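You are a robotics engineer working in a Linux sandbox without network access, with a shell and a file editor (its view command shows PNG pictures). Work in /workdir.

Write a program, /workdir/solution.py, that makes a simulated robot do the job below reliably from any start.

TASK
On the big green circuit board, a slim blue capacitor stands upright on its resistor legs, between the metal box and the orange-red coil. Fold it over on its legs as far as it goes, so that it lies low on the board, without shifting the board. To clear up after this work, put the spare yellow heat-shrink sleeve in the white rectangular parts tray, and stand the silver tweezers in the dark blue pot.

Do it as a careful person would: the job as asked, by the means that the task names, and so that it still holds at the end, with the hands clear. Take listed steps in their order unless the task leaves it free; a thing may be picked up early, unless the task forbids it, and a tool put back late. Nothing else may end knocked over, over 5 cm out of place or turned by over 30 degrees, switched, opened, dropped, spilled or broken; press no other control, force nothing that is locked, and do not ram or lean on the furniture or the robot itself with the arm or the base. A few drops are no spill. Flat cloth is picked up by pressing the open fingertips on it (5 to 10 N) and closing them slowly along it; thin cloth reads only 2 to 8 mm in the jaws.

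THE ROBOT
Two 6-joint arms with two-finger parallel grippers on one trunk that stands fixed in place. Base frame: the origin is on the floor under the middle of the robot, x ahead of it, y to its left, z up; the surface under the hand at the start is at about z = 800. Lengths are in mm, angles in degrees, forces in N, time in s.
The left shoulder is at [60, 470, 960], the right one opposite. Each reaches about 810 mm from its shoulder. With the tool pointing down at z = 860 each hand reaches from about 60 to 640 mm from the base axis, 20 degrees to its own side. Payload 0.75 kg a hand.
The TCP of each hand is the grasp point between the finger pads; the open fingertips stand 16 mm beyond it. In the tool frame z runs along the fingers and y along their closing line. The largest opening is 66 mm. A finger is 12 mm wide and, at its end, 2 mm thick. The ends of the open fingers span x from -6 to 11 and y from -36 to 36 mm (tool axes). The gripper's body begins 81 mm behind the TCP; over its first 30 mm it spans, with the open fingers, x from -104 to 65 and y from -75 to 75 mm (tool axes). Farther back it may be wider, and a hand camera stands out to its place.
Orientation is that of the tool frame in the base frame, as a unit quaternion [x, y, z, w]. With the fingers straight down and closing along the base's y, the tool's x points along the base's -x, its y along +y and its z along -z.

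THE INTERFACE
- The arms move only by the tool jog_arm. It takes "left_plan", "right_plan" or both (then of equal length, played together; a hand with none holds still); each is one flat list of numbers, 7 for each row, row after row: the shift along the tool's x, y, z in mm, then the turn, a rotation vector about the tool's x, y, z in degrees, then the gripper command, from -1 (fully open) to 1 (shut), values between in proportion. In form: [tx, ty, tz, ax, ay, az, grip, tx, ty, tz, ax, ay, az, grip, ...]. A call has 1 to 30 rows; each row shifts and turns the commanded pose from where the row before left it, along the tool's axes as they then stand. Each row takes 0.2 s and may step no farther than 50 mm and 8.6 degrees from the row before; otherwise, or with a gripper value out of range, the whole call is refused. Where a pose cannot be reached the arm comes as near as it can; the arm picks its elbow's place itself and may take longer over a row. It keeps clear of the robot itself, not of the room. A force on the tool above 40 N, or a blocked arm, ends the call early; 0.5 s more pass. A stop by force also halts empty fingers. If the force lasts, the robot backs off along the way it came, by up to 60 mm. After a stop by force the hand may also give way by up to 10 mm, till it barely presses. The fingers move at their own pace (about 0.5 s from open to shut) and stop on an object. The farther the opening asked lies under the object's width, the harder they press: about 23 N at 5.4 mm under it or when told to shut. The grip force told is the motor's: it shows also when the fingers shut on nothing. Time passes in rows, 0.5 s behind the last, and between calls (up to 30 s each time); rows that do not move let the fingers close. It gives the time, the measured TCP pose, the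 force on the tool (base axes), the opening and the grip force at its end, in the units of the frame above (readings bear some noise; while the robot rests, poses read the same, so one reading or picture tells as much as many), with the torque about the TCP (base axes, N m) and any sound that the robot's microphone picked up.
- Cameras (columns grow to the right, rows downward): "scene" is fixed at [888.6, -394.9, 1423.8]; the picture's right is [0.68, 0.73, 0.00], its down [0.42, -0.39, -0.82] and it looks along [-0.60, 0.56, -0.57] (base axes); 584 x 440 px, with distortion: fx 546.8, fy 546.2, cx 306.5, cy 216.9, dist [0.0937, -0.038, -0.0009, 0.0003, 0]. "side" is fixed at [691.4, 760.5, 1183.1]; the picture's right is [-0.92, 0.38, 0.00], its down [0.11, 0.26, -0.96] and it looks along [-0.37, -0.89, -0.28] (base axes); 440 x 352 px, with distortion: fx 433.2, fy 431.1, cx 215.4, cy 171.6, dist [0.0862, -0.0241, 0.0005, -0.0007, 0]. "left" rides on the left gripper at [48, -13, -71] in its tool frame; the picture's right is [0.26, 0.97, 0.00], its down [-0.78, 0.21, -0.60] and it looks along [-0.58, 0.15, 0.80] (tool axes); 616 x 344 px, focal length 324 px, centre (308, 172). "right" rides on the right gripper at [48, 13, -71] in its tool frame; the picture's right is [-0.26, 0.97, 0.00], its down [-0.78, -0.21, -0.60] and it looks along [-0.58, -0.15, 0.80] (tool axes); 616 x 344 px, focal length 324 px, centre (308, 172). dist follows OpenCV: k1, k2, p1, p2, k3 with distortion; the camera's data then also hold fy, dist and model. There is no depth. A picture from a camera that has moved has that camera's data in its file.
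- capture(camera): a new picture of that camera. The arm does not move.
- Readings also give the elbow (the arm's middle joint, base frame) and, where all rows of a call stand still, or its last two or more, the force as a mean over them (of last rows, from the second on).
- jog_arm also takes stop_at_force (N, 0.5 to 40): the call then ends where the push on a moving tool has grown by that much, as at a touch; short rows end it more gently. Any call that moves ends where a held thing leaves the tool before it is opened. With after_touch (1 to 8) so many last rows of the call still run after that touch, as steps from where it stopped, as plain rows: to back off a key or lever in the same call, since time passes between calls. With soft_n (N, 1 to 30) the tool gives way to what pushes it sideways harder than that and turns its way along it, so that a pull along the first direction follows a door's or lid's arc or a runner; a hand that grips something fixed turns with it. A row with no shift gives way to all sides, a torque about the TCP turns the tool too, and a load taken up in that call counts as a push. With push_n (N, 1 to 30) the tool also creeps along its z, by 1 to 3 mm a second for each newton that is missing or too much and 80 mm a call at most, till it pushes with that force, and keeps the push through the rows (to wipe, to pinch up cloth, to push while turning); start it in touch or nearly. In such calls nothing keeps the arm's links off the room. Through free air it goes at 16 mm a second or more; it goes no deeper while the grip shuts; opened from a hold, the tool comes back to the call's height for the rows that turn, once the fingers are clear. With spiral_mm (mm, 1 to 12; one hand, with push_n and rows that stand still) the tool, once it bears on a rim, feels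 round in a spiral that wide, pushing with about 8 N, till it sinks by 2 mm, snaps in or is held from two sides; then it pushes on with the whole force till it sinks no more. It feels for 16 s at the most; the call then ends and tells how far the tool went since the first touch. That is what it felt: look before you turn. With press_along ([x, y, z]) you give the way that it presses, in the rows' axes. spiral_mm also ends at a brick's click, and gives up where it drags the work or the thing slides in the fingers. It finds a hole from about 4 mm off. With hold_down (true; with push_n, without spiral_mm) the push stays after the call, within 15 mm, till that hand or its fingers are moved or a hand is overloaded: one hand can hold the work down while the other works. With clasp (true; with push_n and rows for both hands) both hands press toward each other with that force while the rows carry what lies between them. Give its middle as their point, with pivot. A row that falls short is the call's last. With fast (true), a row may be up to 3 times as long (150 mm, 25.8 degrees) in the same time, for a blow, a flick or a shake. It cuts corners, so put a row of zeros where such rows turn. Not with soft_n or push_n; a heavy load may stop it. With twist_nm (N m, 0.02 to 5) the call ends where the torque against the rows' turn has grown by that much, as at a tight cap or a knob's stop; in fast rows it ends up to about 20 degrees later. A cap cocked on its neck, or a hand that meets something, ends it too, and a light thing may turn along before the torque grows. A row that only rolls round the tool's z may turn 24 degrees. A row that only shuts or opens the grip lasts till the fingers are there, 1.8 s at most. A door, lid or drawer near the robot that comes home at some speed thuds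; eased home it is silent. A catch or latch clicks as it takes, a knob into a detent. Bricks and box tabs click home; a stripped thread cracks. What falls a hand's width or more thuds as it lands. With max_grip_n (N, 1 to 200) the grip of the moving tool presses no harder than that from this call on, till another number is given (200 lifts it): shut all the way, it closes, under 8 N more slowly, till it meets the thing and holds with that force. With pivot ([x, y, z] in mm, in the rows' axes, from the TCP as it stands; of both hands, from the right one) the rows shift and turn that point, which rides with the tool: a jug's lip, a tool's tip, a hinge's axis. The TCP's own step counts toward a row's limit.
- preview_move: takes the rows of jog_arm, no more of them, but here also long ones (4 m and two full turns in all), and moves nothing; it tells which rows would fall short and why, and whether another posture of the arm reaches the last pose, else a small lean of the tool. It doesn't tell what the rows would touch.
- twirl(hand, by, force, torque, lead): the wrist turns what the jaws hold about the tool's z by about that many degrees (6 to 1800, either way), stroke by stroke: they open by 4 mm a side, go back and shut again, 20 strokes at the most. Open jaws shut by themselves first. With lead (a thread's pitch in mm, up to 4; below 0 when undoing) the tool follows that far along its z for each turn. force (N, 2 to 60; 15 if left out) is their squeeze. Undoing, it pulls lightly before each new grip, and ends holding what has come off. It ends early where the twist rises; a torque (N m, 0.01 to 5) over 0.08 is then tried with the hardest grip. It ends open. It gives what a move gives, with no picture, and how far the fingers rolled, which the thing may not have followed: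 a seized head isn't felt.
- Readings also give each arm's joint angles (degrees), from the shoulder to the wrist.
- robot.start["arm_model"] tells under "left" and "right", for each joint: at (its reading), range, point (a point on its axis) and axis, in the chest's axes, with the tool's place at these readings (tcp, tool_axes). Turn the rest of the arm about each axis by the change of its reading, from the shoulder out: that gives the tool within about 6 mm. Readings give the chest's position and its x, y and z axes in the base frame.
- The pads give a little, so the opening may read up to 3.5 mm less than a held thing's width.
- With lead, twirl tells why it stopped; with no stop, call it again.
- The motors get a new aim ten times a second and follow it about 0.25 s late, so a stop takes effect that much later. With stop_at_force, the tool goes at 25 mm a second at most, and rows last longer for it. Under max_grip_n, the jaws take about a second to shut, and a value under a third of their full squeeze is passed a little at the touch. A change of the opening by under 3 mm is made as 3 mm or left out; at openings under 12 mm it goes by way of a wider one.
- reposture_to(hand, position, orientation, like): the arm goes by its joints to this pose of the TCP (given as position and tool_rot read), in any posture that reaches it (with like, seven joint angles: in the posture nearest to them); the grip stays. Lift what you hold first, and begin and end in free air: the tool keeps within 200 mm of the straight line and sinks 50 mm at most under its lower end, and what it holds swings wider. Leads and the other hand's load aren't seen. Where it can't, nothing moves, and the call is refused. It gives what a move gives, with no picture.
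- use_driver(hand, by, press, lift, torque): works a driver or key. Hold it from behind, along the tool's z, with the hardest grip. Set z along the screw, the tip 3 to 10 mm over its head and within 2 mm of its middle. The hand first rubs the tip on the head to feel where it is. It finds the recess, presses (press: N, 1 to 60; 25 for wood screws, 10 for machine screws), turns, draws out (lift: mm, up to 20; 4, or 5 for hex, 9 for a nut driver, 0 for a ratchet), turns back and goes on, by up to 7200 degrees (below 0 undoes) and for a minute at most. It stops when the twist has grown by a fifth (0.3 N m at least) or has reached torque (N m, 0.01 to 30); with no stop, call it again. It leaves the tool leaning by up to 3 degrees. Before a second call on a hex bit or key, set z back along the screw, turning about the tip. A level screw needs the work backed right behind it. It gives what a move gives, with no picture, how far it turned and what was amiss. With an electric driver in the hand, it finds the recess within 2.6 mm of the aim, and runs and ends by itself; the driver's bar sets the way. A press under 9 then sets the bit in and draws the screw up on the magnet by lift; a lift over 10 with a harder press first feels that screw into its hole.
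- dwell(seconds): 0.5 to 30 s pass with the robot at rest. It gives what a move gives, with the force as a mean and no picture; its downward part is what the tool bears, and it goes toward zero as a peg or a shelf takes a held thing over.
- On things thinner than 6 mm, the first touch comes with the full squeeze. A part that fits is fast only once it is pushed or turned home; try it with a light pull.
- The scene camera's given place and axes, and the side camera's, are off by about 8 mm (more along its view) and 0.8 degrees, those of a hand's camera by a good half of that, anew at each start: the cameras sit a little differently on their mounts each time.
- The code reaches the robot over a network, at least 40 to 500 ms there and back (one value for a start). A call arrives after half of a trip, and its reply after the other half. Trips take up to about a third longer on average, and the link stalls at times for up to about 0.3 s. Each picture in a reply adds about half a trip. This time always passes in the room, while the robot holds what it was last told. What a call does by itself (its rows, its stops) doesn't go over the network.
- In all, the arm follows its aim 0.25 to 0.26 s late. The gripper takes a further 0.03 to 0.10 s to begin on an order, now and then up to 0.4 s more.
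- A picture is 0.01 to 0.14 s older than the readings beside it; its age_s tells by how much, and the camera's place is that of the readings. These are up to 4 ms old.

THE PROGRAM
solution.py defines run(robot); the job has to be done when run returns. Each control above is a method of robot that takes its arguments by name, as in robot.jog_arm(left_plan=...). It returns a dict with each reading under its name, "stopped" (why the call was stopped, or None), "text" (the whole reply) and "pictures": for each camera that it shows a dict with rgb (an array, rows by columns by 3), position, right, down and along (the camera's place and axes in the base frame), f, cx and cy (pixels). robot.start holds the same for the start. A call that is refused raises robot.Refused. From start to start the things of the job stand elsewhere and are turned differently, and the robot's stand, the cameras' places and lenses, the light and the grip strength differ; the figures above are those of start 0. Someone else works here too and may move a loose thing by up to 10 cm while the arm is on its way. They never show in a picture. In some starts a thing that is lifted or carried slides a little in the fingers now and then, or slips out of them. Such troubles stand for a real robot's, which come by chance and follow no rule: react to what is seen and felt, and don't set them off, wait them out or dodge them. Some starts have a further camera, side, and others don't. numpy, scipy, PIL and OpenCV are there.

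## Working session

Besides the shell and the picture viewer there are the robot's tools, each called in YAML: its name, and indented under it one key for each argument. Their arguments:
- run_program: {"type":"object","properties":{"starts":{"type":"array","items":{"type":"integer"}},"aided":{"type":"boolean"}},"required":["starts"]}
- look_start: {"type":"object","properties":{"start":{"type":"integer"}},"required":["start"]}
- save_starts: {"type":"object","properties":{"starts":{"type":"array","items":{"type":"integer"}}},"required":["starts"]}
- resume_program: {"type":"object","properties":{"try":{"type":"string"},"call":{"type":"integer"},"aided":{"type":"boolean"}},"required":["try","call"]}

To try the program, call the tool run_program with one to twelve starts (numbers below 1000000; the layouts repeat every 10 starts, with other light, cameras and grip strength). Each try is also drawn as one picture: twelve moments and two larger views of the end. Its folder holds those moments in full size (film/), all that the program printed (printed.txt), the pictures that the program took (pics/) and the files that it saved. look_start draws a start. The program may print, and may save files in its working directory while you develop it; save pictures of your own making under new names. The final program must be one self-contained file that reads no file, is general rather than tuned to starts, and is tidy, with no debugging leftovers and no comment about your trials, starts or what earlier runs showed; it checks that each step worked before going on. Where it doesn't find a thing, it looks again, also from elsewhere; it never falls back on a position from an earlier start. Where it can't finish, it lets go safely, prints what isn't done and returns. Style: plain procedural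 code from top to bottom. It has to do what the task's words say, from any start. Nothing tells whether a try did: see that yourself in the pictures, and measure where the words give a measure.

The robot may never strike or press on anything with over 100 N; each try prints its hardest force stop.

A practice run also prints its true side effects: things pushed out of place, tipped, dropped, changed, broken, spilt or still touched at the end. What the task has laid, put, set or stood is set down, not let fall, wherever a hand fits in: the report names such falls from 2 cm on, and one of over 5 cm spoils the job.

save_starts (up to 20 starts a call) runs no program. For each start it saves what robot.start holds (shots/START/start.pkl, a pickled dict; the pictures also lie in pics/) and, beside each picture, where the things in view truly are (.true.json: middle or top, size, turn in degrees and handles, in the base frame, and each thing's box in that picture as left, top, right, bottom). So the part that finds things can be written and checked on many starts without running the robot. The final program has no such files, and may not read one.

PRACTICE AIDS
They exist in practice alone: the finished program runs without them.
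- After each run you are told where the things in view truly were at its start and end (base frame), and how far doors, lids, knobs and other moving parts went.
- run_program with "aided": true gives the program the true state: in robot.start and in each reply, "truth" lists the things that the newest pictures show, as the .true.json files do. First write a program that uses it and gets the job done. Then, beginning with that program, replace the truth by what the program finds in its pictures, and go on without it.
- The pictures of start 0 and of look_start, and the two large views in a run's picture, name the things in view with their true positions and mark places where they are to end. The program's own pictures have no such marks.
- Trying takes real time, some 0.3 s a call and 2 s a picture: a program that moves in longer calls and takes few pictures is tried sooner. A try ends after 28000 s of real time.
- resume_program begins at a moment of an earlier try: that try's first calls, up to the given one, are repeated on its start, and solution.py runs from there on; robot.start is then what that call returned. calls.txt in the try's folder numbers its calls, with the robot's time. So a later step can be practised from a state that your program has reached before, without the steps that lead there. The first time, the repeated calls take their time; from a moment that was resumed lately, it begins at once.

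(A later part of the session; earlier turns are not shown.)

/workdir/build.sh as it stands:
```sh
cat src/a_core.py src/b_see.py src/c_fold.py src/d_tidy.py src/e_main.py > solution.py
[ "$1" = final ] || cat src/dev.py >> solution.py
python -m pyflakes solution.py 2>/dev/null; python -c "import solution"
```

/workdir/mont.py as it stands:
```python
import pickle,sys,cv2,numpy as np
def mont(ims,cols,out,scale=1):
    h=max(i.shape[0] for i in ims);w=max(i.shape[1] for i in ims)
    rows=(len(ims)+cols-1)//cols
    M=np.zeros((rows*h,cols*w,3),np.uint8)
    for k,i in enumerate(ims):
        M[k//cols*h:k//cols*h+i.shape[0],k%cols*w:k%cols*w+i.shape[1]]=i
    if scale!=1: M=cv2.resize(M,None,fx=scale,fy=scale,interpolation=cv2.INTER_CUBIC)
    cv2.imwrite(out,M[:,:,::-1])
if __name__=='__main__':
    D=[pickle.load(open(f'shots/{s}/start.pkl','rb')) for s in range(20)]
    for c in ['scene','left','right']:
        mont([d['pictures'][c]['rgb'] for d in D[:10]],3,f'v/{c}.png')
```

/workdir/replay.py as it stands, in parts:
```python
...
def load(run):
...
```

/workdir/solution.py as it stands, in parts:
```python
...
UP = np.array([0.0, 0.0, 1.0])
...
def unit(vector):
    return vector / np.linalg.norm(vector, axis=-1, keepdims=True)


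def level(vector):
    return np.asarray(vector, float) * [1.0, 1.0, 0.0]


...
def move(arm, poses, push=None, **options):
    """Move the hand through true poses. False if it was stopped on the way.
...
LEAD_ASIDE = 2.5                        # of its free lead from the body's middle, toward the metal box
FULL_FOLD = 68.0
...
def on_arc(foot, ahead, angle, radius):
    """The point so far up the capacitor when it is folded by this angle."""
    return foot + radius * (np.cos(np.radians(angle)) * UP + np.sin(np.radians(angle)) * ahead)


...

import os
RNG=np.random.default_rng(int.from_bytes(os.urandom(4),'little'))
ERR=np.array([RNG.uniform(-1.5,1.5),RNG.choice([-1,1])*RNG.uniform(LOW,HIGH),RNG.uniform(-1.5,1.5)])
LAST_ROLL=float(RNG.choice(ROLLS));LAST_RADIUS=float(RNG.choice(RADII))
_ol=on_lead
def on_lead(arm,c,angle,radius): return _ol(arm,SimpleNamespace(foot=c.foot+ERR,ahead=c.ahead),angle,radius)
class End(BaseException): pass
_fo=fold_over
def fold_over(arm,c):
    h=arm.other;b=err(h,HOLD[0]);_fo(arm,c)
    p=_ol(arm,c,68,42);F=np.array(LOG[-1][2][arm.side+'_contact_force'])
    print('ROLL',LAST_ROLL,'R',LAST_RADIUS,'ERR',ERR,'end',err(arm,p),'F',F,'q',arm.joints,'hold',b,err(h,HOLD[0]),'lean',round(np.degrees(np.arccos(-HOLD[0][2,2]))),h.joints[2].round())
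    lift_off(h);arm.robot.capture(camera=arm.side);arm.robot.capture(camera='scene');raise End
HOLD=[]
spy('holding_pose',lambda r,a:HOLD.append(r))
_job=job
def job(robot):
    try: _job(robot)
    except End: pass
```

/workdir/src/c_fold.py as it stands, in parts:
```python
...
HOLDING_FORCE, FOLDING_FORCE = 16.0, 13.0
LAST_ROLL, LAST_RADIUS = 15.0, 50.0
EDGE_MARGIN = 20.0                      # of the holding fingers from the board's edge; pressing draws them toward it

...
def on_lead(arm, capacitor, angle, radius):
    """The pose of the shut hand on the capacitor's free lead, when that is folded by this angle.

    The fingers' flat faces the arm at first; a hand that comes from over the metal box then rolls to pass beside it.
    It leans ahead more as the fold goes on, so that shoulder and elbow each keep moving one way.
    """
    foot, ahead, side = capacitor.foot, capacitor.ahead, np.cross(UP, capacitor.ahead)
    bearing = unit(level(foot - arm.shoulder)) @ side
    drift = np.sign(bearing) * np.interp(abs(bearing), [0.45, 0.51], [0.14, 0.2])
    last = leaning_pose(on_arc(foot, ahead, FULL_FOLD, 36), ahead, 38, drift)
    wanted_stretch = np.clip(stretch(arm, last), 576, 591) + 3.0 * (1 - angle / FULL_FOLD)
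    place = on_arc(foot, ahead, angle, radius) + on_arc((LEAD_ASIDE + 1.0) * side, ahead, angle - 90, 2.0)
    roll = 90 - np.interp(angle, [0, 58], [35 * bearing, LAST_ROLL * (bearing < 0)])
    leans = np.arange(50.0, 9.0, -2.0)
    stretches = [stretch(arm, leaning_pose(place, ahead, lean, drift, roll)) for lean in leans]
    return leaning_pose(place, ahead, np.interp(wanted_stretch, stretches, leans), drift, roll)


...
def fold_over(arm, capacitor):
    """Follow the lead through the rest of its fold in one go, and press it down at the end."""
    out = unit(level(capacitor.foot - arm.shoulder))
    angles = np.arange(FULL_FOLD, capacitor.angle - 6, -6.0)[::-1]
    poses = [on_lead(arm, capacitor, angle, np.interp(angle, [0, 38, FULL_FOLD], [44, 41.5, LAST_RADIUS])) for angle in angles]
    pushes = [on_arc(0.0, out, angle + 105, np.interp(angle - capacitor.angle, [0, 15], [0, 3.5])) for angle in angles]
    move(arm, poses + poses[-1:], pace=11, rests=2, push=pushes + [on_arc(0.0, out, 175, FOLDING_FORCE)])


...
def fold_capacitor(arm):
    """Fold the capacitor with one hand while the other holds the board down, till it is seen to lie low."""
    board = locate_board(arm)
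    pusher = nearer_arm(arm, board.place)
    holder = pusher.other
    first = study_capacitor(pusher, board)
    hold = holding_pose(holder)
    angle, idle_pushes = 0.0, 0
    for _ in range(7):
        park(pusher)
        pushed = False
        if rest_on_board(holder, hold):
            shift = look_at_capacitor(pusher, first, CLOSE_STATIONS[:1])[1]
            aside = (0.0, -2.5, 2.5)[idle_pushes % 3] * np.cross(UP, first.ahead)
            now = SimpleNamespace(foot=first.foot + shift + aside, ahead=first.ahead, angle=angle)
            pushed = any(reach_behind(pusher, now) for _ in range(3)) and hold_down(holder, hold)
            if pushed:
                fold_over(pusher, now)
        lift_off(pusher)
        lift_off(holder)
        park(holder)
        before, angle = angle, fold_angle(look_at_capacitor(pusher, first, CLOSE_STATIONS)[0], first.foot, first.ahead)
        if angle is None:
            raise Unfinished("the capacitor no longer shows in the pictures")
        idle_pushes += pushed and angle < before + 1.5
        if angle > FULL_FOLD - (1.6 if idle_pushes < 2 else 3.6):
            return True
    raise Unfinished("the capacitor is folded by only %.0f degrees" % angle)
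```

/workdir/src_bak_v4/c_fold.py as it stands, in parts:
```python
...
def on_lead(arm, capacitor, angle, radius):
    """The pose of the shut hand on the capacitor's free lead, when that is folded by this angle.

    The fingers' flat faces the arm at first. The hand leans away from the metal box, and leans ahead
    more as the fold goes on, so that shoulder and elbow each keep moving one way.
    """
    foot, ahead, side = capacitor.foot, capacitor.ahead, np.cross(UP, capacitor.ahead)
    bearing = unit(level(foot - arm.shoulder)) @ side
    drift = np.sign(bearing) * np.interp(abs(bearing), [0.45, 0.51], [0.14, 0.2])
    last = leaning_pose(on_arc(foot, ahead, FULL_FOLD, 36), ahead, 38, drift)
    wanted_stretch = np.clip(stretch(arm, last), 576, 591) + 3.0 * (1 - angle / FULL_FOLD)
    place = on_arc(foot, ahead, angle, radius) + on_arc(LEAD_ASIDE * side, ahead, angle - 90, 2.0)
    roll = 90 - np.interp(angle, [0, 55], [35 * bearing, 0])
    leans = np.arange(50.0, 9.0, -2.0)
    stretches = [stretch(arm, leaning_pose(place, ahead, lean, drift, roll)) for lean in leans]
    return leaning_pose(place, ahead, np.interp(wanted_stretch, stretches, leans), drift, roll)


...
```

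```bash
cd /workdir && python - <<'E'
s=open('src/c_fold.py').read()
s=s.replace("LAST_ROLL, LAST_RADIUS = 15.0, 50.0\n","")
s=s.replace('''    The fingers' flat faces the arm at first; a hand that comes from over the metal box then rolls to pass beside it.
    It leans ahead more as the fold goes on, so that shoulder and elbow each keep moving one way.
''','''    The fingers' flat faces the arm at first; a hand that comes from over the metal box then rolls its lower edge
    away from that. It leans ahead more as the fold goes on, so that shoulder and elbow each keep moving one way.
''')
s=s.replace("LAST_ROLL * (bearing < 0)","15 * (bearing < 0)")
s=s.replace("on_arc((LEAD_ASIDE + 1.0) * side, ahead","on_arc(LEAD_ASIDE * side, ahead")
s=s.replace('''    """Follow the lead through the rest of its fold in one go, and press it down at the end."""
''','''    """Follow the lead through the rest of its fold in one go, and press it down at the end.

    The fingers finish out at the lead's end: that lies highest, which leaves them most room beside the metal box.
    """
''')
s=s.replace('''    poses = [on_lead(arm, capacitor, angle, np.interp(angle, [0, 38, FULL_FOLD], [44, 41.5, LAST_RADIUS])) for angle in angles]
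''','''    radii = np.interp(angles, [0, 38, FULL_FOLD], [44, 41.5, 51])
    poses = [on_lead(arm, capacitor, angle, radius) for angle, radius in zip(angles, radii)]
''')
s=s.replace("aside = (0.0, -2.5, 2.5)[idle_pushes % 3] * np.cross(UP, first.ahead)","aside = AIMS_ASIDE[idle_pushes % len(AIMS_ASIDE)] * np.cross(UP, first.ahead)")
s=s.replace("EDGE_MARGIN = 20.0 ","AIMS_ASIDE = (1.0, 3.0, -1.5)           # from the lead toward the metal box; the next is tried after an idle push\nEDGE_MARGIN = 20.0 ")
open('src/c_fold.py','w').write(s)
open('src/exp6.py','w').write('''
import os
RNG=np.random.default_rng(int.from_bytes(os.urandom(4),'little'))
CUT=[float(RNG.choice([32,44,50,56]))]
_fo=fold_over
def fold_over(arm,c):
    if not CUT: return _fo(arm,c)
    cut=CUT.pop();print('CUT',cut)
    out = unit(level(c.foot - arm.shoulder))
    angles = np.arange(cut, c.angle - 6, -6.0)[::-1]
    radii = np.interp(angles, [0, 38, FULL_FOLD], [44, 41.5, 51])
    poses = [on_lead(arm, c, angle, radius) for angle, radius in zip(angles, radii)]
    pushes = [on_arc(0.0, out, angle + 105, np.interp(angle - c.angle, [0, 15], [0, 3.5])) for angle in angles]
    move(arm, poses, pace=11, rests=2, push=pushes)
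class End(BaseException): pass
_fc=fold_capacitor
def fold_capacitor(arm):
    print('fold',_fc(arm));raise End
_job=job
def job(robot):
    try: _job(robot)
    except End: pass
''')
E
cat src/e_main.py; sh build.sh; cat src/exp6.py >> solution.py; python -c "import solution"
```

```text
# ---------------------------------------------------------------- the job

def clear_away(arm):
    """Lift and open both hands and park them, as far as that can be done."""
    for each, action in product((arm, arm.other), (lift_off, park)):
        try:
            action(each)
        except (Unfinished, arm.robot.Refused) as error:
            print("The %s arm could not be cleared away: %s" % (each.side, error))


def keep_trying(job, step, arm, tries):
    """Repeat a step till it sees its work done, changing hands where one cannot go on."""
    for _ in range(tries):
        reason = "it was not seen to be done"
        try:
            if step is not fold_capacitor:
                park(arm.other)
                if not arm.calibrated:
                    survey(arm, locate_board(arm))
            if step(arm):
                print("Done:", job)
                return
            lift_off(arm)
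        except (Unfinished, arm.robot.Refused) as error:
            reason, arm = error, arm.other
            clear_away(arm)
    print("Not done: %s (%s)" % (job, reason))


def run(robot):
    left, right = make_arm(robot, "left"), make_arm(robot, "right")
    left.other, right.other = right, left
    left.seen = right.seen = {}
    keep_trying("fold the capacitor over", fold_capacitor, left, 5)
    keep_trying("put the sleeve in the tray", put_sleeve_in_tray, left, 9)
    keep_trying("stand the tweezers in the pot", stand_tweezers_in_pot, left, 12)
    clear_away(left)
```

run_program:
  starts: [522,527,520,524,547,525]

```text
start 522: the program ran to its end; ended at 221 s after 89 calls; force stops 0; side effects: none; picture: runs/079_start522/film.png
truly, at the start (base frame, mm): upright blue capacitor middle [663.0, 111.0, 824.0], turned to -0.0 degrees (shut 0.0, open 68.0); wide heat-shrink sleeve middle [410.0, 220.0, 803.0], turned -90.0 degrees; white parts tray top [380.0, 100.0, 803.0], turned -90.0 degrees; curved tweezers middle [403.0, -45.0, 801.0], turned 18.0 degrees; tool pot middle [406.0, -245.0, 840.0], turned -177.0 degrees; tweezers leaf middle [404.0, -45.0, 805.0], turned to 5.0 degrees (shut 5.0, open 0.0); cement resistor middle [362.0, 100.0, 806.0], turned -96.0 degrees; cement resistor middle [386.0, 100.0, 806.0], turned -82.0 degrees; white parts tray middle [380.0, 100.0, 807.0], turned -90.0 degrees; two-amp ceramic fuse middle [410.0, 86.0, 806.0], turned -70.0 degrees; wide heat-shrink sleeve middle [534.0, -122.0, 805.0], turned -80.0 degrees; one-amp ceramic fuse middle [416.0, 116.0, 806.0], turned -90.0 degrees; thin heat-shrink sleeve middle [538.0, -52.0, 803.0], turned -70.0 degrees; solid-core audio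 wire middle [580.0, -172.0, 803.0], turned -90.0 degrees; processor chip middle [599.0, -42.0, 811.0], turned -90.0 degrees; test cartridge middle [546.0, -290.0, 809.0], turned -90.0 degrees
truly, at the end (base frame, mm): upright blue capacitor middle [679.0, 110.0, 813.0], turned to 68.0 degrees (shut 0.0, open 68.0); wide heat-shrink sleeve middle [410.0, 220.0, 803.0], turned -90.0 degrees; white parts tray top [380.0, 100.0, 803.0], turned -90.0 degrees; curved tweezers middle [403.0, -45.0, 801.0], turned 18.0 degrees; tool pot middle [406.0, -245.0, 840.0], turned -177.0 degrees; video chip middle [608.0, 121.0, 811.0], turned -90.0 degrees; phase trimmer wheel middle [635.0, 48.0, 810.0], turned to -0.0 degrees (shut -130.0, open 130.0); console circuit board middle [641.0, 27.0, 819.0], turned -90.0 degrees; hue trimmer wheel middle [657.0, 48.0, 810.0], turned to -0.0 degrees (shut -130.0, open 130.0); ram two memory chip middle [648.0, 14.0, 811.0], turned -90.0 degrees; ram one memory chip middle [667.0, 13.0, 811.0], turned -90.0 degrees; channel switch middle [725.0, 109.0, 810.0], slid to 0.0 (shut 0.0, open 5.0); processor chip middle [598.0, -43.0, 811.0], turned -90.0 degrees; blue bench mat middle [674.0, -31.0, 801.0], turned -90.0 degrees; one-amp ceramic fuse middle [416.0, 116.0, 806.0], turned -90.0 degrees; two-amp ceramic fuse middle [410.0, 86.0, 806.0], turned -70.0 degrees
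truly, parts that move: upright blue capacitor turns from 0 (shut) to 68 (open) degrees: -0 at the start, -0 to 68 on the way, 68 at the end; tweezers leaf turns from 5 (shut) to 0 (open) degrees: 5 at the start, 5 to 5 on the way, 5 at the end; board power switch slides from 0 (shut) to 6 (open) mm: 0 at the start, 0 to 0.1 on the way, 0 at the end; vice screw knob turns from 0 (shut) to 2340 (open) degrees: 0 at the start, 0 to 0 on the way, 0 at the end; phase trimmer wheel turns from -130 (shut) to 130 (open) degrees: -0 at the start, -0 to -0 on the way, -0 at the end; hue trimmer wheel turns from -130 (shut) to 130 (open) degrees: -0 at the start, -0 to -0 on the way, -0 at the end; channel switch slides from 0 (shut) to 5 (open) mm: 0 at the start, 0 to 0 on the way, 0 at the end; reset button slides from 0 (shut) to 2 (open) mm: -0 at the start, -0 to -0 on the way, -0 at the end
CUT 56.0
62 angle 60.0 None
90 angle 68.5 None
fold True

start 527: the program ran to its end; ended at 238 s after 88 calls; force stops 0; side effects: none; picture: runs/079_start527/film.png
truly, at the start (base frame, mm): upright blue capacitor middle [663.0, 111.0, 824.0], turned to -0.0 degrees (shut 0.0, open 68.0); wide heat-shrink sleeve middle [410.0, 220.0, 803.0], turned -90.0 degrees; white parts tray top [380.0, 100.0, 803.0], turned -90.0 degrees; curved tweezers middle [299.0, 35.0, 801.0], turned 91.0 degrees; tool pot middle [348.0, -247.0, 840.0], turned 53.0 degrees; tweezers leaf middle [299.0, 35.0, 805.0], turned to 5.0 degrees (shut 5.0, open 0.0); cement resistor middle [362.0, 100.0, 806.0], turned -96.0 degrees; cement resistor middle [386.0, 100.0, 806.0], turned -82.0 degrees; white parts tray middle [380.0, 100.0, 807.0], turned -90.0 degrees; two-amp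 ceramic fuse middle [410.0, 86.0, 806.0], turned -70.0 degrees; one-amp ceramic fuse middle [416.0, 116.0, 806.0], turned -90.0 degrees; thin heat-shrink sleeve middle [538.0, -52.0, 803.0], turned -70.0 degrees; wide heat-shrink sleeve middle [534.0, -122.0, 805.0], turned -80.0 degrees; processor chip middle [599.0, -42.0, 811.0], turned -90.0 degrees; solid-core audio wire middle [580.0, -172.0, 803.0], turned -90.0 degrees; board power switch middle [612.0, -94.0, 816.0], slid to 0.0 (shut 0.0, open 6.0)
truly, at the end (base frame, mm): upright blue capacitor middle [679.0, 110.0, 813.0], turned to 68.0 degrees (shut 0.0, open 68.0); wide heat-shrink sleeve middle [410.0, 220.0, 803.0], turned -90.0 degrees; white parts tray top [380.0, 100.0, 803.0], turned -90.0 degrees; curved tweezers middle [299.0, 35.0, 801.0], turned 91.0 degrees; tool pot middle [348.0, -247.0, 840.0], turned 53.0 degrees; video chip middle [608.0, 121.0, 811.0], turned -90.0 degrees; phase trimmer wheel middle [635.0, 48.0, 810.0], turned to -0.0 degrees (shut -130.0, open 130.0); console circuit board middle [641.0, 27.0, 819.0], turned -90.0 degrees; hue trimmer wheel middle [657.0, 48.0, 810.0], turned to -0.0 degrees (shut -130.0, open 130.0); bus buffer chip middle [628.0, 18.0, 811.0], turned -90.0 degrees; ram two memory chip middle [648.0, 14.0, 811.0], turned -90.0 degrees; ram one memory chip middle [667.0, 13.0, 811.0], turned -90.0 degrees; processor chip middle [598.0, -43.0, 811.0], turned -90.0 degrees; channel switch middle [725.0, 109.0, 810.0], slid to 0.2 (shut 0.0, open 5.0); blue bench mat middle [674.0, -31.0, 801.0], turned -90.0 degrees; board power switch middle [611.0, -96.0, 816.0], slid to 0.1 (shut 0.0, open 6.0)
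truly, parts that move: upright blue capacitor turns from 0 (shut) to 68 (open) degrees: -0 at the start, -0 to 68 on the way, 68 at the end; tweezers leaf turns from 5 (shut) to 0 (open) degrees: 5 at the start, 5 to 5 on the way, 5 at the end; board power switch slides from 0 (shut) to 6 (open) mm: 0 at the start, 0 to 0.1 on the way, 0.1 at the end; phase trimmer wheel turns from -130 (shut) to 130 (open) degrees: -0 at the start, -0 to -0 on the way, -0 at the end; hue trimmer wheel turns from -130 (shut) to 130 (open) degrees: -0 at the start, -0 to -0 on the way, -0 at the end; channel switch slides from 0 (shut) to 5 (open) mm: 0 at the start, 0 to 0.2 on the way, 0.2 at the end; reset button slides from 0 (shut) to 2 (open) mm: -0 at the start, -0 to -0 on the way, -0 at the end
CUT 56.0
61 angle 57.0 None
89 angle 69.0 None
fold True

start 520: the program ran to its end; ended at 206 s after 87 calls; force stops 0; side effects: none; picture: runs/079_start520/film.png
truly, at the start (base frame, mm): upright blue capacitor middle [663.0, 161.0, 824.0], turned to -0.0 degrees (shut 0.0, open 68.0); wide heat-shrink sleeve middle [410.0, 270.0, 803.0], turned -90.0 degrees; white parts tray top [380.0, 150.0, 803.0], turned -90.0 degrees; curved tweezers middle [357.0, 31.0, 801.0], turned 173.0 degrees; tool pot middle [443.0, -106.0, 840.0], turned 17.0 degrees; cement resistor middle [362.0, 150.0, 806.0], turned -96.0 degrees; tweezers leaf middle [357.0, 31.0, 805.0], turned to 5.0 degrees (shut 5.0, open 0.0); cement resistor middle [386.0, 150.0, 806.0], turned -82.0 degrees; white parts tray middle [380.0, 150.0, 807.0], turned -90.0 degrees; one-amp ceramic fuse middle [416.0, 166.0, 806.0], turned -90.0 degrees; two-amp ceramic fuse middle [410.0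, 136.0, 806.0], turned -70.0 degrees; wide heat-shrink sleeve middle [534.0, -72.0, 805.0], turned -80.0 degrees; thin heat-shrink sleeve middle [538.0, -2.0, 803.0], turned -70.0 degrees; solid-core audio wire middle [581.0, -122.0, 803.0], turned -90.0 degrees; video chip middle [609.0, 172.0, 811.0], turned -90.0 degrees; test cartridge middle [546.0, -240.0, 809.0], turned -90.0 degrees
truly, at the end (base frame, mm): upright blue capacitor middle [680.0, 161.0, 813.0], turned to 68.0 degrees (shut 0.0, open 68.0); wide heat-shrink sleeve middle [410.0, 270.0, 803.0], turned -90.0 degrees; white parts tray top [380.0, 150.0, 803.0], turned -90.0 degrees; curved tweezers middle [357.0, 31.0, 801.0], turned 173.0 degrees; tool pot middle [443.0, -106.0, 840.0], turned 17.0 degrees; phase trimmer wheel middle [636.0, 99.0, 810.0], turned to 0.0 degrees (shut -130.0, open 130.0); video chip middle [609.0, 172.0, 811.0], turned -90.0 degrees; hue trimmer wheel middle [658.0, 99.0, 810.0], turned to 0.0 degrees (shut -130.0, open 130.0); console circuit board middle [643.0, 78.0, 819.0], turned -90.0 degrees; bus buffer chip middle [629.0, 69.0, 811.0], turned -90.0 degrees; ram two memory chip middle [649.0, 65.0, 811.0], turned -90.0 degrees; ram one memory chip middle [669.0, 64.0, 811.0], turned -90.0 degrees; processor chip middle [599.0, 8.0, 811.0], turned -90.0 degrees; channel switch middle [726.0, 160.0, 810.0], slid to 0.0 (shut 0.0, open 5.0); blue bench mat middle [675.0, 20.0, 801.0], turned -90.0 degrees; thin heat-shrink sleeve middle [538.0, -2.0, 803.0], turned -70.0 degrees
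truly, parts that move: upright blue capacitor turns from 0 (shut) to 68 (open) degrees: -0 at the start, -0 to 68 on the way, 68 at the end; tweezers leaf turns from 5 (shut) to 0 (open) degrees: 5 at the start, 5 to 5 on the way, 5 at the end; phase trimmer wheel turns from -130 (shut) to 130 (open) degrees: -0 at the start, -0 to -0 on the way, 0 at the end; hue trimmer wheel turns from -130 (shut) to 130 (open) degrees: -0 at the start, -0 to -0 on the way, 0 at the end; channel switch slides from 0 (shut) to 5 (open) mm: 0 at the start, 0 to 0 on the way, 0 at the end; board power switch slides from 0 (shut) to 6 (open) mm: 0 at the start, 0 to 0.1 on the way, 0 at the end; reset button slides from 0 (shut) to 2 (open) mm: -0 at the start, -0 to -0 on the way, -0 at the end
CUT 44.0
60 angle 36.5 None
88 angle 67.5 None
fold True

start 524: the program ran to its end; ended at 292 s after 121 calls; force stops 7, the hardest at 40 N; side effects: none; picture: runs/079_start524/film.png
truly, at the start (base frame, mm): upright blue capacitor middle [663.0, 211.0, 824.0], turned to -0.0 degrees (shut 0.0, open 68.0); wide heat-shrink sleeve middle [410.0, 320.0, 803.0], turned -90.0 degrees; white parts tray top [380.0, 200.0, 803.0], turned -90.0 degrees; curved tweezers middle [363.0, 93.0, 801.0], turned 153.0 degrees; tool pot middle [357.0, -18.0, 840.0], turned 47.0 degrees; tweezers leaf middle [363.0, 93.0, 805.0], turned to 5.0 degrees (shut 5.0, open 0.0); cement resistor middle [362.0, 200.0, 806.0], turned -96.0 degrees; two-amp ceramic fuse middle [410.0, 186.0, 806.0], turned -70.0 degrees; cement resistor middle [386.0, 200.0, 806.0], turned -82.0 degrees; white parts tray middle [380.0, 200.0, 807.0], turned -90.0 degrees; one-amp ceramic fuse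 middle [416.0, 216.0, 806.0], turned -90.0 degrees; wide heat-shrink sleeve middle [534.0, -22.0, 805.0], turned -80.0 degrees; thin heat-shrink sleeve middle [538.0, 48.0, 803.0], turned -70.0 degrees; solid-core audio wire middle [581.0, -72.0, 803.0], turned -90.0 degrees; test cartridge middle [546.0, -190.0, 809.0], turned -90.0 degrees; processor chip middle [600.0, 58.0, 811.0], turned -90.0 degrees
truly, at the end (base frame, mm): upright blue capacitor middle [680.0, 210.0, 813.0], turned to 68.0 degrees (shut 0.0, open 68.0); wide heat-shrink sleeve middle [410.0, 320.0, 803.0], turned -90.0 degrees; white parts tray top [380.0, 200.0, 803.0], turned -90.0 degrees; curved tweezers middle [363.0, 93.0, 801.0], turned 153.0 degrees; tool pot middle [357.0, -18.0, 840.0], turned 47.0 degrees; phase trimmer wheel middle [636.0, 148.0, 810.0], turned to -0.0 degrees (shut -130.0, open 130.0); hue trimmer wheel middle [658.0, 148.0, 810.0], turned to -0.0 degrees (shut -130.0, open 130.0); console circuit board middle [642.0, 127.0, 819.0], turned -90.0 degrees; video chip middle [608.0, 221.0, 811.0], turned -90.0 degrees; bus buffer chip middle [629.0, 118.0, 811.0], turned -90.0 degrees; ram two memory chip middle [649.0, 114.0, 811.0], turned -90.0 degrees; ram one memory chip middle [668.0, 113.0, 811.0], turned -90.0 degrees; processor chip middle [599.0, 56.0, 811.0], turned -90.0 degrees; channel switch middle [726.0, 209.0, 810.0], slid to 0.1 (shut 0.0, open 5.0); blue bench mat middle [675.0, 70.0, 801.0], turned -90.0 degrees; thin heat-shrink sleeve middle [538.0, 48.0, 803.0], turned -70.0 degrees
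truly, parts that move: upright blue capacitor turns from 0 (shut) to 68 (open) degrees: -0 at the start, -0 to 68 on the way, 68 at the end; tweezers leaf turns from 5 (shut) to 0 (open) degrees: 5 at the start, 5 to 5 on the way, 5 at the end; phase trimmer wheel turns from -130 (shut) to 130 (open) degrees: -0 at the start, -0 to -0 on the way, -0 at the end; hue trimmer wheel turns from -130 (shut) to 130 (open) degrees: -0 at the start, -0 to -0 on the way, -0 at the end; board power switch slides from 0 (shut) to 6 (open) mm: 0 at the start, 0 to 0.1 on the way, 0.1 at the end; channel switch slides from 0 (shut) to 5 (open) mm: 0 at the start, 0 to 0.1 on the way, 0.1 at the end; reset button slides from 0 (shut) to 2 (open) mm: -0 at the start, -0 to -0 on the way, -0 at the end
CUT 56.0
53 STOP right stopped in row 9 (right hand): the force on the tool passed its limit 
55 STOP right stopped in row 5 (right hand): the force on the tool passed its limit 
63 angle 53.0 None
79 STOP right stopped in row 9 (right hand): the force on the tool passed its limit 
82 STOP right stopped in row 11 (right hand): the force on the tool passed its limit
91 angle 52.5 None
111 STOP right stopped in row 11 (right hand): the force on the tool passed its limit
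113 STOP right stopped in row 7 (right hand): the force on the tool passed its limit 
114 STOP right stopped in row 4 (right hand): the force on the tool passed its limit 
122 angle 68.0 None
fold True

start 547: the program ran to its end; ended at 240 s after 95 calls; force stops 2, the hardest at 40 N; side effects: none; picture: runs/079_start547/film.png
truly, at the start (base frame, mm): upright blue capacitor middle [663.0, 111.0, 824.0], turned to -0.0 degrees (shut 0.0, open 68.0); wide heat-shrink sleeve middle [410.0, 220.0, 803.0], turned -90.0 degrees; white parts tray top [380.0, 100.0, 803.0], turned -90.0 degrees; curved tweezers middle [299.0, 35.0, 801.0], turned 91.0 degrees; tool pot middle [348.0, -247.0, 840.0], turned 53.0 degrees; tweezers leaf middle [299.0, 35.0, 805.0], turned to 5.0 degrees (shut 5.0, open 0.0); cement resistor middle [362.0, 100.0, 806.0], turned -96.0 degrees; cement resistor middle [386.0, 100.0, 806.0], turned -82.0 degrees; white parts tray middle [380.0, 100.0, 807.0], turned -90.0 degrees; one-amp ceramic fuse middle [416.0, 116.0, 806.0], turned -90.0 degrees; two-amp ceramic fuse middle [410.0, 86.0, 806.0], turned -70.0 degrees; wide heat-shrink sleeve middle [534.0, -122.0, 805.0], turned -80.0 degrees; thin heat-shrink sleeve middle [538.0, -52.0, 803.0], turned -70.0 degrees; solid-core audio wire middle [580.0, -172.0, 803.0], turned -90.0 degrees; processor chip middle [599.0, -42.0, 811.0], turned -90.0 degrees; board power switch middle [612.0, -94.0, 816.0], slid to 0.0 (shut 0.0, open 6.0)
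truly, at the end (base frame, mm): upright blue capacitor middle [679.0, 110.0, 813.0], turned to 68.0 degrees (shut 0.0, open 68.0); wide heat-shrink sleeve middle [410.0, 220.0, 803.0], turned -90.0 degrees; white parts tray top [380.0, 100.0, 803.0], turned -90.0 degrees; curved tweezers middle [299.0, 35.0, 801.0], turned 91.0 degrees; tool pot middle [348.0, -247.0, 840.0], turned 53.0 degrees; video chip middle [608.0, 121.0, 811.0], turned -90.0 degrees; phase trimmer wheel middle [635.0, 48.0, 810.0], turned to -0.0 degrees (shut -130.0, open 130.0); console circuit board middle [642.0, 27.0, 819.0], turned -90.0 degrees; hue trimmer wheel middle [657.0, 48.0, 810.0], turned to -0.0 degrees (shut -130.0, open 130.0); bus buffer chip middle [628.0, 18.0, 811.0], turned -90.0 degrees; ram two memory chip middle [648.0, 14.0, 811.0], turned -90.0 degrees; ram one memory chip middle [668.0, 13.0, 811.0], turned -90.0 degrees; processor chip middle [598.0, -43.0, 811.0], turned -90.0 degrees; channel switch middle [725.0, 108.0, 810.0], slid to 0.0 (shut 0.0, open 5.0); blue bench mat middle [674.0, -31.0, 801.0], turned -90.0 degrees; thin heat-shrink sleeve middle [537.0, -53.0, 803.0], turned -70.0 degrees
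truly, parts that move: upright blue capacitor turns from 0 (shut) to 68 (open) degrees: -0 at the start, -0 to 68 on the way, 68 at the end; tweezers leaf turns from 5 (shut) to 0 (open) degrees: 5 at the start, 5 to 5 on the way, 5 at the end; board power switch slides from 0 (shut) to 6 (open) mm: 0 at the start, 0 to 0.1 on the way, 0 at the end; phase trimmer wheel turns from -130 (shut) to 130 (open) degrees: -0 at the start, -0 to -0 on the way, -0 at the end; hue trimmer wheel turns from -130 (shut) to 130 (open) degrees: -0 at the start, -0 to -0 on the way, -0 at the end; channel switch slides from 0 (shut) to 5 (open) mm: 0 at the start, 0 to 0 on the way, 0 at the end; reset button slides from 0 (shut) to 2 (open) mm: -0 at the start, -0 to -0 on the way, -0 at the end; fan rotor turns from 0 (shut) to 360 (open) degrees: -0 at the start, -0 to -0 on the way, -0 at the end
48 STOP left stopped in row 6 (left hand): the force on the tool passed its limit a
48 behind False [2.8 0.2 0.5]
CUT 50.0
58 STOP left stopped in row 14 (left hand): the force on the tool passed its limit 
68 angle 44.0 None
96 angle 68.0 None
fold True

start 525: the program ran to its end; ended at 237 s after 87 calls; force stops 0; side effects: none; picture: runs/079_start525/film.png
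truly, at the start (base frame, mm): upright blue capacitor middle [663.0, 161.0, 824.0], turned to -0.0 degrees (shut 0.0, open 68.0); wide heat-shrink sleeve middle [410.0, 270.0, 803.0], turned -90.0 degrees; white parts tray top [380.0, 150.0, 803.0], turned -90.0 degrees; curved tweezers middle [361.0, -8.0, 801.0], turned 171.0 degrees; tool pot middle [328.0, -119.0, 840.0], turned -137.0 degrees; tweezers leaf middle [362.0, -8.0, 805.0], turned to 5.0 degrees (shut 5.0, open 0.0); cement resistor middle [362.0, 150.0, 806.0], turned -96.0 degrees; cement resistor middle [386.0, 150.0, 806.0], turned -82.0 degrees; white parts tray middle [380.0, 150.0, 807.0], turned -90.0 degrees; one-amp ceramic fuse middle [416.0, 166.0, 806.0], turned -90.0 degrees; two-amp ceramic fuse middle [410.0, 136.0, 806.0], turned -70.0 degrees; wide heat-shrink sleeve middle [534.0, -72.0, 805.0], turned -80.0 degrees; thin heat-shrink sleeve middle [538.0, -2.0, 803.0], turned -70.0 degrees; solid-core audio wire middle [581.0, -122.0, 803.0], turned -90.0 degrees; test cartridge middle [546.0, -240.0, 809.0], turned -90.0 degrees; board power switch middle [612.0, -44.0, 816.0], slid to 0.0 (shut 0.0, open 6.0)
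truly, at the end (base frame, mm): upright blue capacitor middle [679.0, 160.0, 813.0], turned to 68.0 degrees (shut 0.0, open 68.0); wide heat-shrink sleeve middle [410.0, 270.0, 803.0], turned -90.0 degrees; white parts tray top [380.0, 150.0, 803.0], turned -90.0 degrees; curved tweezers middle [361.0, -8.0, 801.0], turned 171.0 degrees; tool pot middle [328.0, -119.0, 840.0], turned -137.0 degrees; video chip middle [608.0, 171.0, 811.0], turned -90.0 degrees; phase trimmer wheel middle [635.0, 98.0, 810.0], turned to -0.0 degrees (shut -130.0, open 130.0); hue trimmer wheel middle [657.0, 98.0, 810.0], turned to -0.0 degrees (shut -130.0, open 130.0); console circuit board middle [642.0, 77.0, 819.0], turned -90.0 degrees; bus buffer chip middle [628.0, 68.0, 811.0], turned -90.0 degrees; ram two memory chip middle [648.0, 64.0, 811.0], turned -90.0 degrees; ram one memory chip middle [668.0, 63.0, 811.0], turned -90.0 degrees; channel switch middle [725.0, 159.0, 810.0], slid to 0.1 (shut 0.0, open 5.0); processor chip middle [598.0, 7.0, 811.0], turned -90.0 degrees; blue bench mat middle [675.0, 19.0, 801.0], turned -90.0 degrees; thin heat-shrink sleeve middle [537.0, -3.0, 803.0], turned -70.0 degrees
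truly, parts that move: upright blue capacitor turns from 0 (shut) to 68 (open) degrees: -0 at the start, -0 to 68 on the way, 68 at the end; tweezers leaf turns from 5 (shut) to 0 (open) degrees: 5 at the start, 5 to 5 on the way, 5 at the end; board power switch slides from 0 (shut) to 6 (open) mm: 0 at the start, 0 to 0.2 on the way, 0.1 at the end; phase trimmer wheel turns from -130 (shut) to 130 (open) degrees: -0 at the start, -0 to -0 on the way, -0 at the end; hue trimmer wheel turns from -130 (shut) to 130 (open) degrees: -0 at the start, -0 to -0 on the way, -0 at the end; channel switch slides from 0 (shut) to 5 (open) mm: 0 at the start, 0 to 0.1 on the way, 0.1 at the end; reset button slides from 0 (shut) to 2 (open) mm: -0 at the start, -0 to -0 on the way, -0 at the end
CUT 56.0
60 angle 54.5 None
88 angle 67.5 None
fold True
```

```bash
cd /workdir && cat holds.py holdmap.py; python - <<'E'
import pickle,numpy as np
from scipy.spatial.transform import Rotation as R
np.set_printoptions(precision=1,suppress=True,linewidth=220)
def tip(r,s): return np.array(r[s+'_position'])+R.from_quat(r[s+'_tool_rot']).as_matrix()@[2.5,0,16.5]
for d,s in (('079_start524','right'),('079_start547','left')):
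    LOG,NOTES=pickle.load(open('runs/%s/log.pkl'%d,'rb'))
    print(d)
    for k,(n,kw,r) in list(enumerate(LOG))[35:92 if s=='right' else 62]:
        if n=='jog_arm' and s+'_plan' in kw:
            print(k,len(kw[s+'_plan'])//7,tip(r,s),np.array(r[s+'_contact_force']),np.array(r[s+'_joint angles'])[[0,1,3,4,5,6]],(r['stopped'] or '')[:20])
E
```

```text
from recal import *
from scipy.spatial.transform import Rotation as R
from multiprocessing import Pool
np.set_printoptions(precision=1,suppress=True,linewidth=220)
def one(d):
  try:
    n=int(d.split('start')[1]);LOG=None
    if os.path.exists(d+'/log.pkl'): LOG=pickle.load(open(d+'/log.pkl','rb'))[0]
    rb=NS(start=LOG[0][2] if LOG else start_of(n));a=S.make_arm(rb,'right');a.other=None
    V=hand_views(d,'right',a)
    views=[a.first_view]+V[:4];S.calibrate(a,views)
    board=S.find_board(views)
    pv=V[4];pv.pose=S.forward(a,pv.joints+a.offsets)[0]@a.mount;pv.hidden=a.fingers
    pot=S.find_pot(pv)
    S.park=lambda *x:0;S.survey=lambda *x:views;S.locate_board=lambda *x:0;S.search=lambda *x:pot
    pose=S.holding_pose(a);j=S.joints_for(a,pose)
    across=np.cross(board.along,S.UP);across*=np.sign(across[0])
    rel=lambda p:np.array([(p-board.place)@across+board.width/2,(p-board.place)@np.cross(S.UP,across),p[2]])
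    out='%s w %.0f aim %s lean %.0f q %s read %s'%(d[5:],board.width,rel(pose[:3,3]),np.degrees(np.arccos(-pose[2,2])),j[[1,2,4]],S.forward(a,j)[0][:3,3])
    if LOG:
        k0=[k for k,(n,kw,r) in enumerate(LOG) if n=='jog_arm' and 'right_plan' in kw and r['right_opening']<1][:5]
        for k in k0[1:]:
            a.joints=j;S.take_readings(a,LOG[k][2]);out+=' | %s'%(rel(S.hand_pose(a)[:3,3])-rel(pose[:3,3]))
    pickle.dump((pose,board,[NS(rgb=v.rgb,pose=v.pose,lens=v.lens,hidden=v.hidden) for v in views],pot.place,{k:v for k,v in vars(a).items() if k not in('robot','first_view')}),open('v/hold_%s.pkl'%d[5:],'wb'))
    return out
  except Exception as e: return d+' '+repr(e)
if __name__=='__main__':
    D=sorted(sum([glob.glob('runs/%s*'%p) for p in sys.argv[1:]],[]))
    for o in Pool(4).imap(one,D): print(o)
from recal import *
import cv2
from scipy import ndimage
from mont import mont
ims=[]
for name in sys.argv[1:]:
    pose,board,views,pot,_=pickle.load(open('v/hold_%s.pkl'%name,'rb'))
    across=np.cross(board.along,S.UP);across*=np.sign(across[0]);side=np.cross(S.UP,across)
    g=S.grid(np.zeros(3),[60,75],0.25)[::-1,::-1]
    P=board.place+(g[...,0:1]-35)*across+(g[...,1:2]-75)*side
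    im=np.uint8(S.sample(views[3],views[3].rgb,P)[0]).copy()
    gr=S.vote(views,'green',P)
    room=0.25*ndimage.distance_transform_edt(gr>0.4)
    im2=np.uint8(np.dstack([room*15,gr*255,(room>7)*255]).clip(0,255))
    for m in (im,im2):
        d=np.linalg.norm(S.level(P-pose[:3,3]),axis=2);r,c=np.unravel_index(d.argmin(),d.shape);cv2.circle(m,(int(c),int(r)),20,(255,0,0),2)
        for u in range(0,61,10):
            r=int((60-(u-board.width/2+35))/0.25);cv2.line(m,(0,r),(30,r),(255,255,0),1);cv2.putText(m,str(u),(32,r+4),0,0.45,(255,255,255),1)
        for w in range(-140,0,20):
            c=int((75-(w+75))/0.25);cv2.line(m,(c,0),(c,20),(255,255,0),1);cv2.putText(m,str(w),(c-15,34),0,0.45,(255,255,255),1)
    ims.append((im,im2))
mont([a for a,b in ims]+[b for a,b in ims],len(ims),'v/holdmap.png')
079_start524
35 4 [590.5  57.7 861.1] [ 0.3 -1.4  5.1] [44.8 61.3 37.5 -0.1 32.9  3. ] 
36 3 [590.3  57.6 860.3] [-1.  -0.4  4.8] [44.9 61.3 37.5 -0.3 32.9  3.1] 
37 8 [589.7  51.5 836.3] [-2.9 -2.3  4.4] [44.6 62.9 37.9 -0.5 33.   3.6] 
39 6 [586.9  47.2 815.7] [5.2 5.8 5.4] [44.5 64.3 38.2 -0.4 33.2  3.3] 
40 7 [585.7  45.  808. ] [-7.3 -7.5  7.4] [44.5 64.7 38.4 -0.9 33.4  3.8] 
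48 9 [583.5  41.9 808.1] [ 0.3  0.2 17.9] [44.6 64.5 38.  -1.5 35.5  4.5] 
52 29 [592.5  46.4 862.3] [-5.5 -5.3  0.7] [44.4 60.8 36.7 -1.5 36.6  4.5] stopped in row 9 (ri
53 3 [592.5  46.4 862. ] [-4.6 -4.8  0.7] [44.4 60.9 36.7 -1.5 36.6  4.5] 
54 30 [595.3  49.3 915.7] [-24.8 -24.9  -1.3] [44.4 56.6 36.7 -1.5 37.1  4.5] stopped in row 5 (ri
55 30 [ 453.7 -387.5 1035.7] [16.8  3.7  5.1] [12.1 -0.8 93.6 -0.5 73.9  3.4] 
56 7 [ 317.2 -471.1 1039.8] [14.4  0.7  5.4] [ -0.2 -18.7 110.   -0.1  88.8   3. ] 
64 30 [ 593.1   50.1 1019.2] [-0.1 -0.7 -8.1] [44.5 47.5 39.7 -1.3 34.1  3.4] 
65 12 [595.9  55.1 860.3] [-15.4 -14.    1.7] [44.6 62.  36.3 -1.1 33.2  3.6] 
66 3 [595.7  54.8 859.4] [-17.6 -18.7   1.8] [44.6 62.1 36.2 -1.  33.3  3.4] 
67 8 [592.1  51.9 839.3] [5.1 5.4 4.7] [44.6 63.  37.3 -0.9 33.   3.5] 
69 7 [586.7  47.  815.3] [-4.2 -3.5  3.4] [44.6 64.6 37.3 -0.8 34.2  3.4] 
70 6 [585.7  44.5 807.7] [-0.5  1.3  7.2] [44.5 64.5 38.7 -0.5 33.3  3.1] 
78 9 [582.2  41.5 808. ] [11.9 11.1  0.3] [44.5 64.2 38.6 -0.4 35.4  3. ] stopped in row 9 (ri
81 25 [592.7  51.5 920.5] [-5.8 -5.8  0.6] [44.4 55.5 38.6 -0.4 35.5  3. ] stopped in row 11 (r
82 3 [592.4  51.1 921.7] [-25.6 -24.4  -2.1] [44.4 55.5 38.  -0.4 36.3  3. ] 
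83 30 [ 432.  -405.9 1035.2] [16.   3.4  4.1] [ 9.8 -3.5 96.3 -0.1 76.9  2.8] 
84 6 [ 314.7 -472.3 1041.1] [12.1  0.5  4.4] [ -0.6 -18.6 109.8   0.   89.8   2.5] 
079_start547
40 25 [590.  160.5 869.9] [-20.7  14.4  -1.9] [ 31.7  44.   57.6  -4.4  59.5 -19.7] 
42 14 [602.8 129.  892.2] [-24.6  18.2  -4. ] [ 34.6  46.9  49.2  -7.6  61.4 -75.1] 
43 3 [602.8 128.8 892.3] [-18.1  12.6  -1.9] [ 34.6  46.9  49.1  -7.6  61.4 -75. ] 
44 30 [633.7 109.8 861.5] [11.5 -8.4  3. ] [ 34.5  59.1  32.   -7.6  64.4 -75.7] 
45 3 [638.5 108.  858.3] [-8.   5.6  4.1] [ 34.5  59.6  32.2  -8.   62.6 -75.7] 
46 6 [647.  110.3 848.8] [-15.7  10.6   1.8] [ 34.2  61.4  30.8  -9.1  61.3 -75.5] 
47 6 [654.2 108.9 848.2] [-21.6  14.7  -3.1] [ 34.2  61.1  32.4 -10.4  57.9 -75. ] stopped in row 6 (le
48 18 [604.1 127.1 897.3] [-8.9  6.6 -3.5] [ 34.6  46.4  49.2  -7.3  60.9 -75.2] 
49 3 [604.  127.1 897.5] [-8.9  6.3 -2.4] [ 34.6  46.4  49.2  -7.3  61.  -75.2] 
50 30 [636.3 108.4 879.9] [ 6.8 -5.7  6.7] [ 34.6  57.2  32.9  -8.2  63.6 -75.3] 
51 3 [641.  111.1 867.7] [-25.8  16.9   0. ] [ 34.3  58.5  32.7  -8.7  62.5 -75.5] 
52 7 [645.9 108.5 847.2] [ 2.8 -1.6  4.1] [ 34.3  61.   31.9  -9.   60.4 -75.3] 
53 6 [653.1 107.2 855.6] [ 24.3 -17.1  -2.4] [ 34.3  60.6  31.9 -10.2  58.5 -75.2] 
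54 6 [651.3 109.8 846. ] [-15.5  11.7   0. ] [ 34.3  60.5  33.8 -10.6  57.5 -74.4] 
56 14 [689.6 100.1 839.1] [ 1.4 -3.3  7.6] [ 34.5  63.6  34.3 -19.7  43.  -41.8] 
57 28 [697.4  90.4 975.4] [ 7.  -4.9  4.1] [ 34.7  53.   34.6 -19.9  42.1 -41.3] stopped in row 14 (l
58 3 [697.2  90.3 974.1] [-22.5  15.5  -4.8] [ 34.7  53.   34.7 -19.8  42.  -41.1] 
```

```bash
cd /workdir && sh build.sh final && cp solution.py cur.py && MOD=cur python holds.py 079 078_start520 078_start524 077_start524 067_start524 && MOD=cur python holdmap.py 079_start524 079_start520 079_start525
```

```text
067_start524 w 158 aim [ 20.  -84.  805.5] lean 44 q [64.3 39.9 32.6] read [585.3  42.1 804.2]
077_start524 w 158 aim [ 20.  -84.  805.5] lean 44 q [64.9 38.6 33.3] read [585.3  43.9 803.8] | [ 3.4  6.8 32.2] | [ 1.7  2.5 10.3] | [0.2 1.4 4.3] | [-2.5 -1.6  4.2]
078_start520 w 163 aim [ 20.4 -78.  805.5] lean 34 q [60.2 43.1 42.1] read [583.1  -0.5 809.6] | [ 5.6  7.6 32.7] | [ 0.4 -0.   6. ] | [0.2 0.4 3.3] | [-3.  -2.4  2.8]
078_start524 w 165 aim [ 25.7 -78.  805.5] lean 46 q [65.5 38.6 30.8] read [585.7  51.4 803.1] | [ 4.2  6.9 36. ] | [ 1.4  2.6 11.2] | [1.3 2.4 5.1] | [-1.3 -0.2  5. ]
079_start520 w 157 aim [ 20.5 -78.  805.5] lean 34 q [59.4 44.5 41.2] read [581.9  -1.3 811.1] | [ 5.7  8.3 33.2] | [-1.   1.7  8.5] | [-0.7  1.3  1.9] | [-1.   0.4  1.4]
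079_start522 w 160 aim [ 21.  -78.  805.5] lean 28 q [54.9 51.9 41.7] read [581.5 -37.  811.3] | [ 7.8  7.  31.2] | [ 3.8  2.1 10.9] | [-1.2  0.5  2.9] | [-3.5 -0.8  2.4]
079_start524 w 158 aim [ 20.  -84.  805.5] lean 44 q [64.8 38.8 33.2] read [585.2  43.8 803.7] | [ 4.4  7.6 32.7] | [ 1.6  3.3 12. ] | [0.5 1.2 4.3] | [-1.8 -1.8  4.3]
079_start525 w 158 aim [ 21.1 -78.  805.5] lean 38 q [57.8 49.8 33.2] read [579.5   9.  809.8] | [ 6.6  7.6 29.7] | [ 2.7  2.6 11.8] | [0.4 0.4 1.1] | [-1.1 -1.2  0.8]
079_start527 w 159 aim [ 20.5 -78.  805.5] lean 30 q [55.  52.4 42.4] read [584.4 -48.2 805.4] | [ 4.8  8.1 27.5] | [ 3.3  2.9 12. ] | [ 1. -0.  3.] | [-0.8 -1.8  2.8]
079_start547 w 158 aim [ 19.9 -78.  805.5] lean 30 q [55.4 51.7 42.9] read [584.8 -48.4 804.1] | [ 5.2  5.4 28.1] | [3.4 2.1 8.7] | [1.  1.4 4.1] | [-0.8  0.1  4.1]
```

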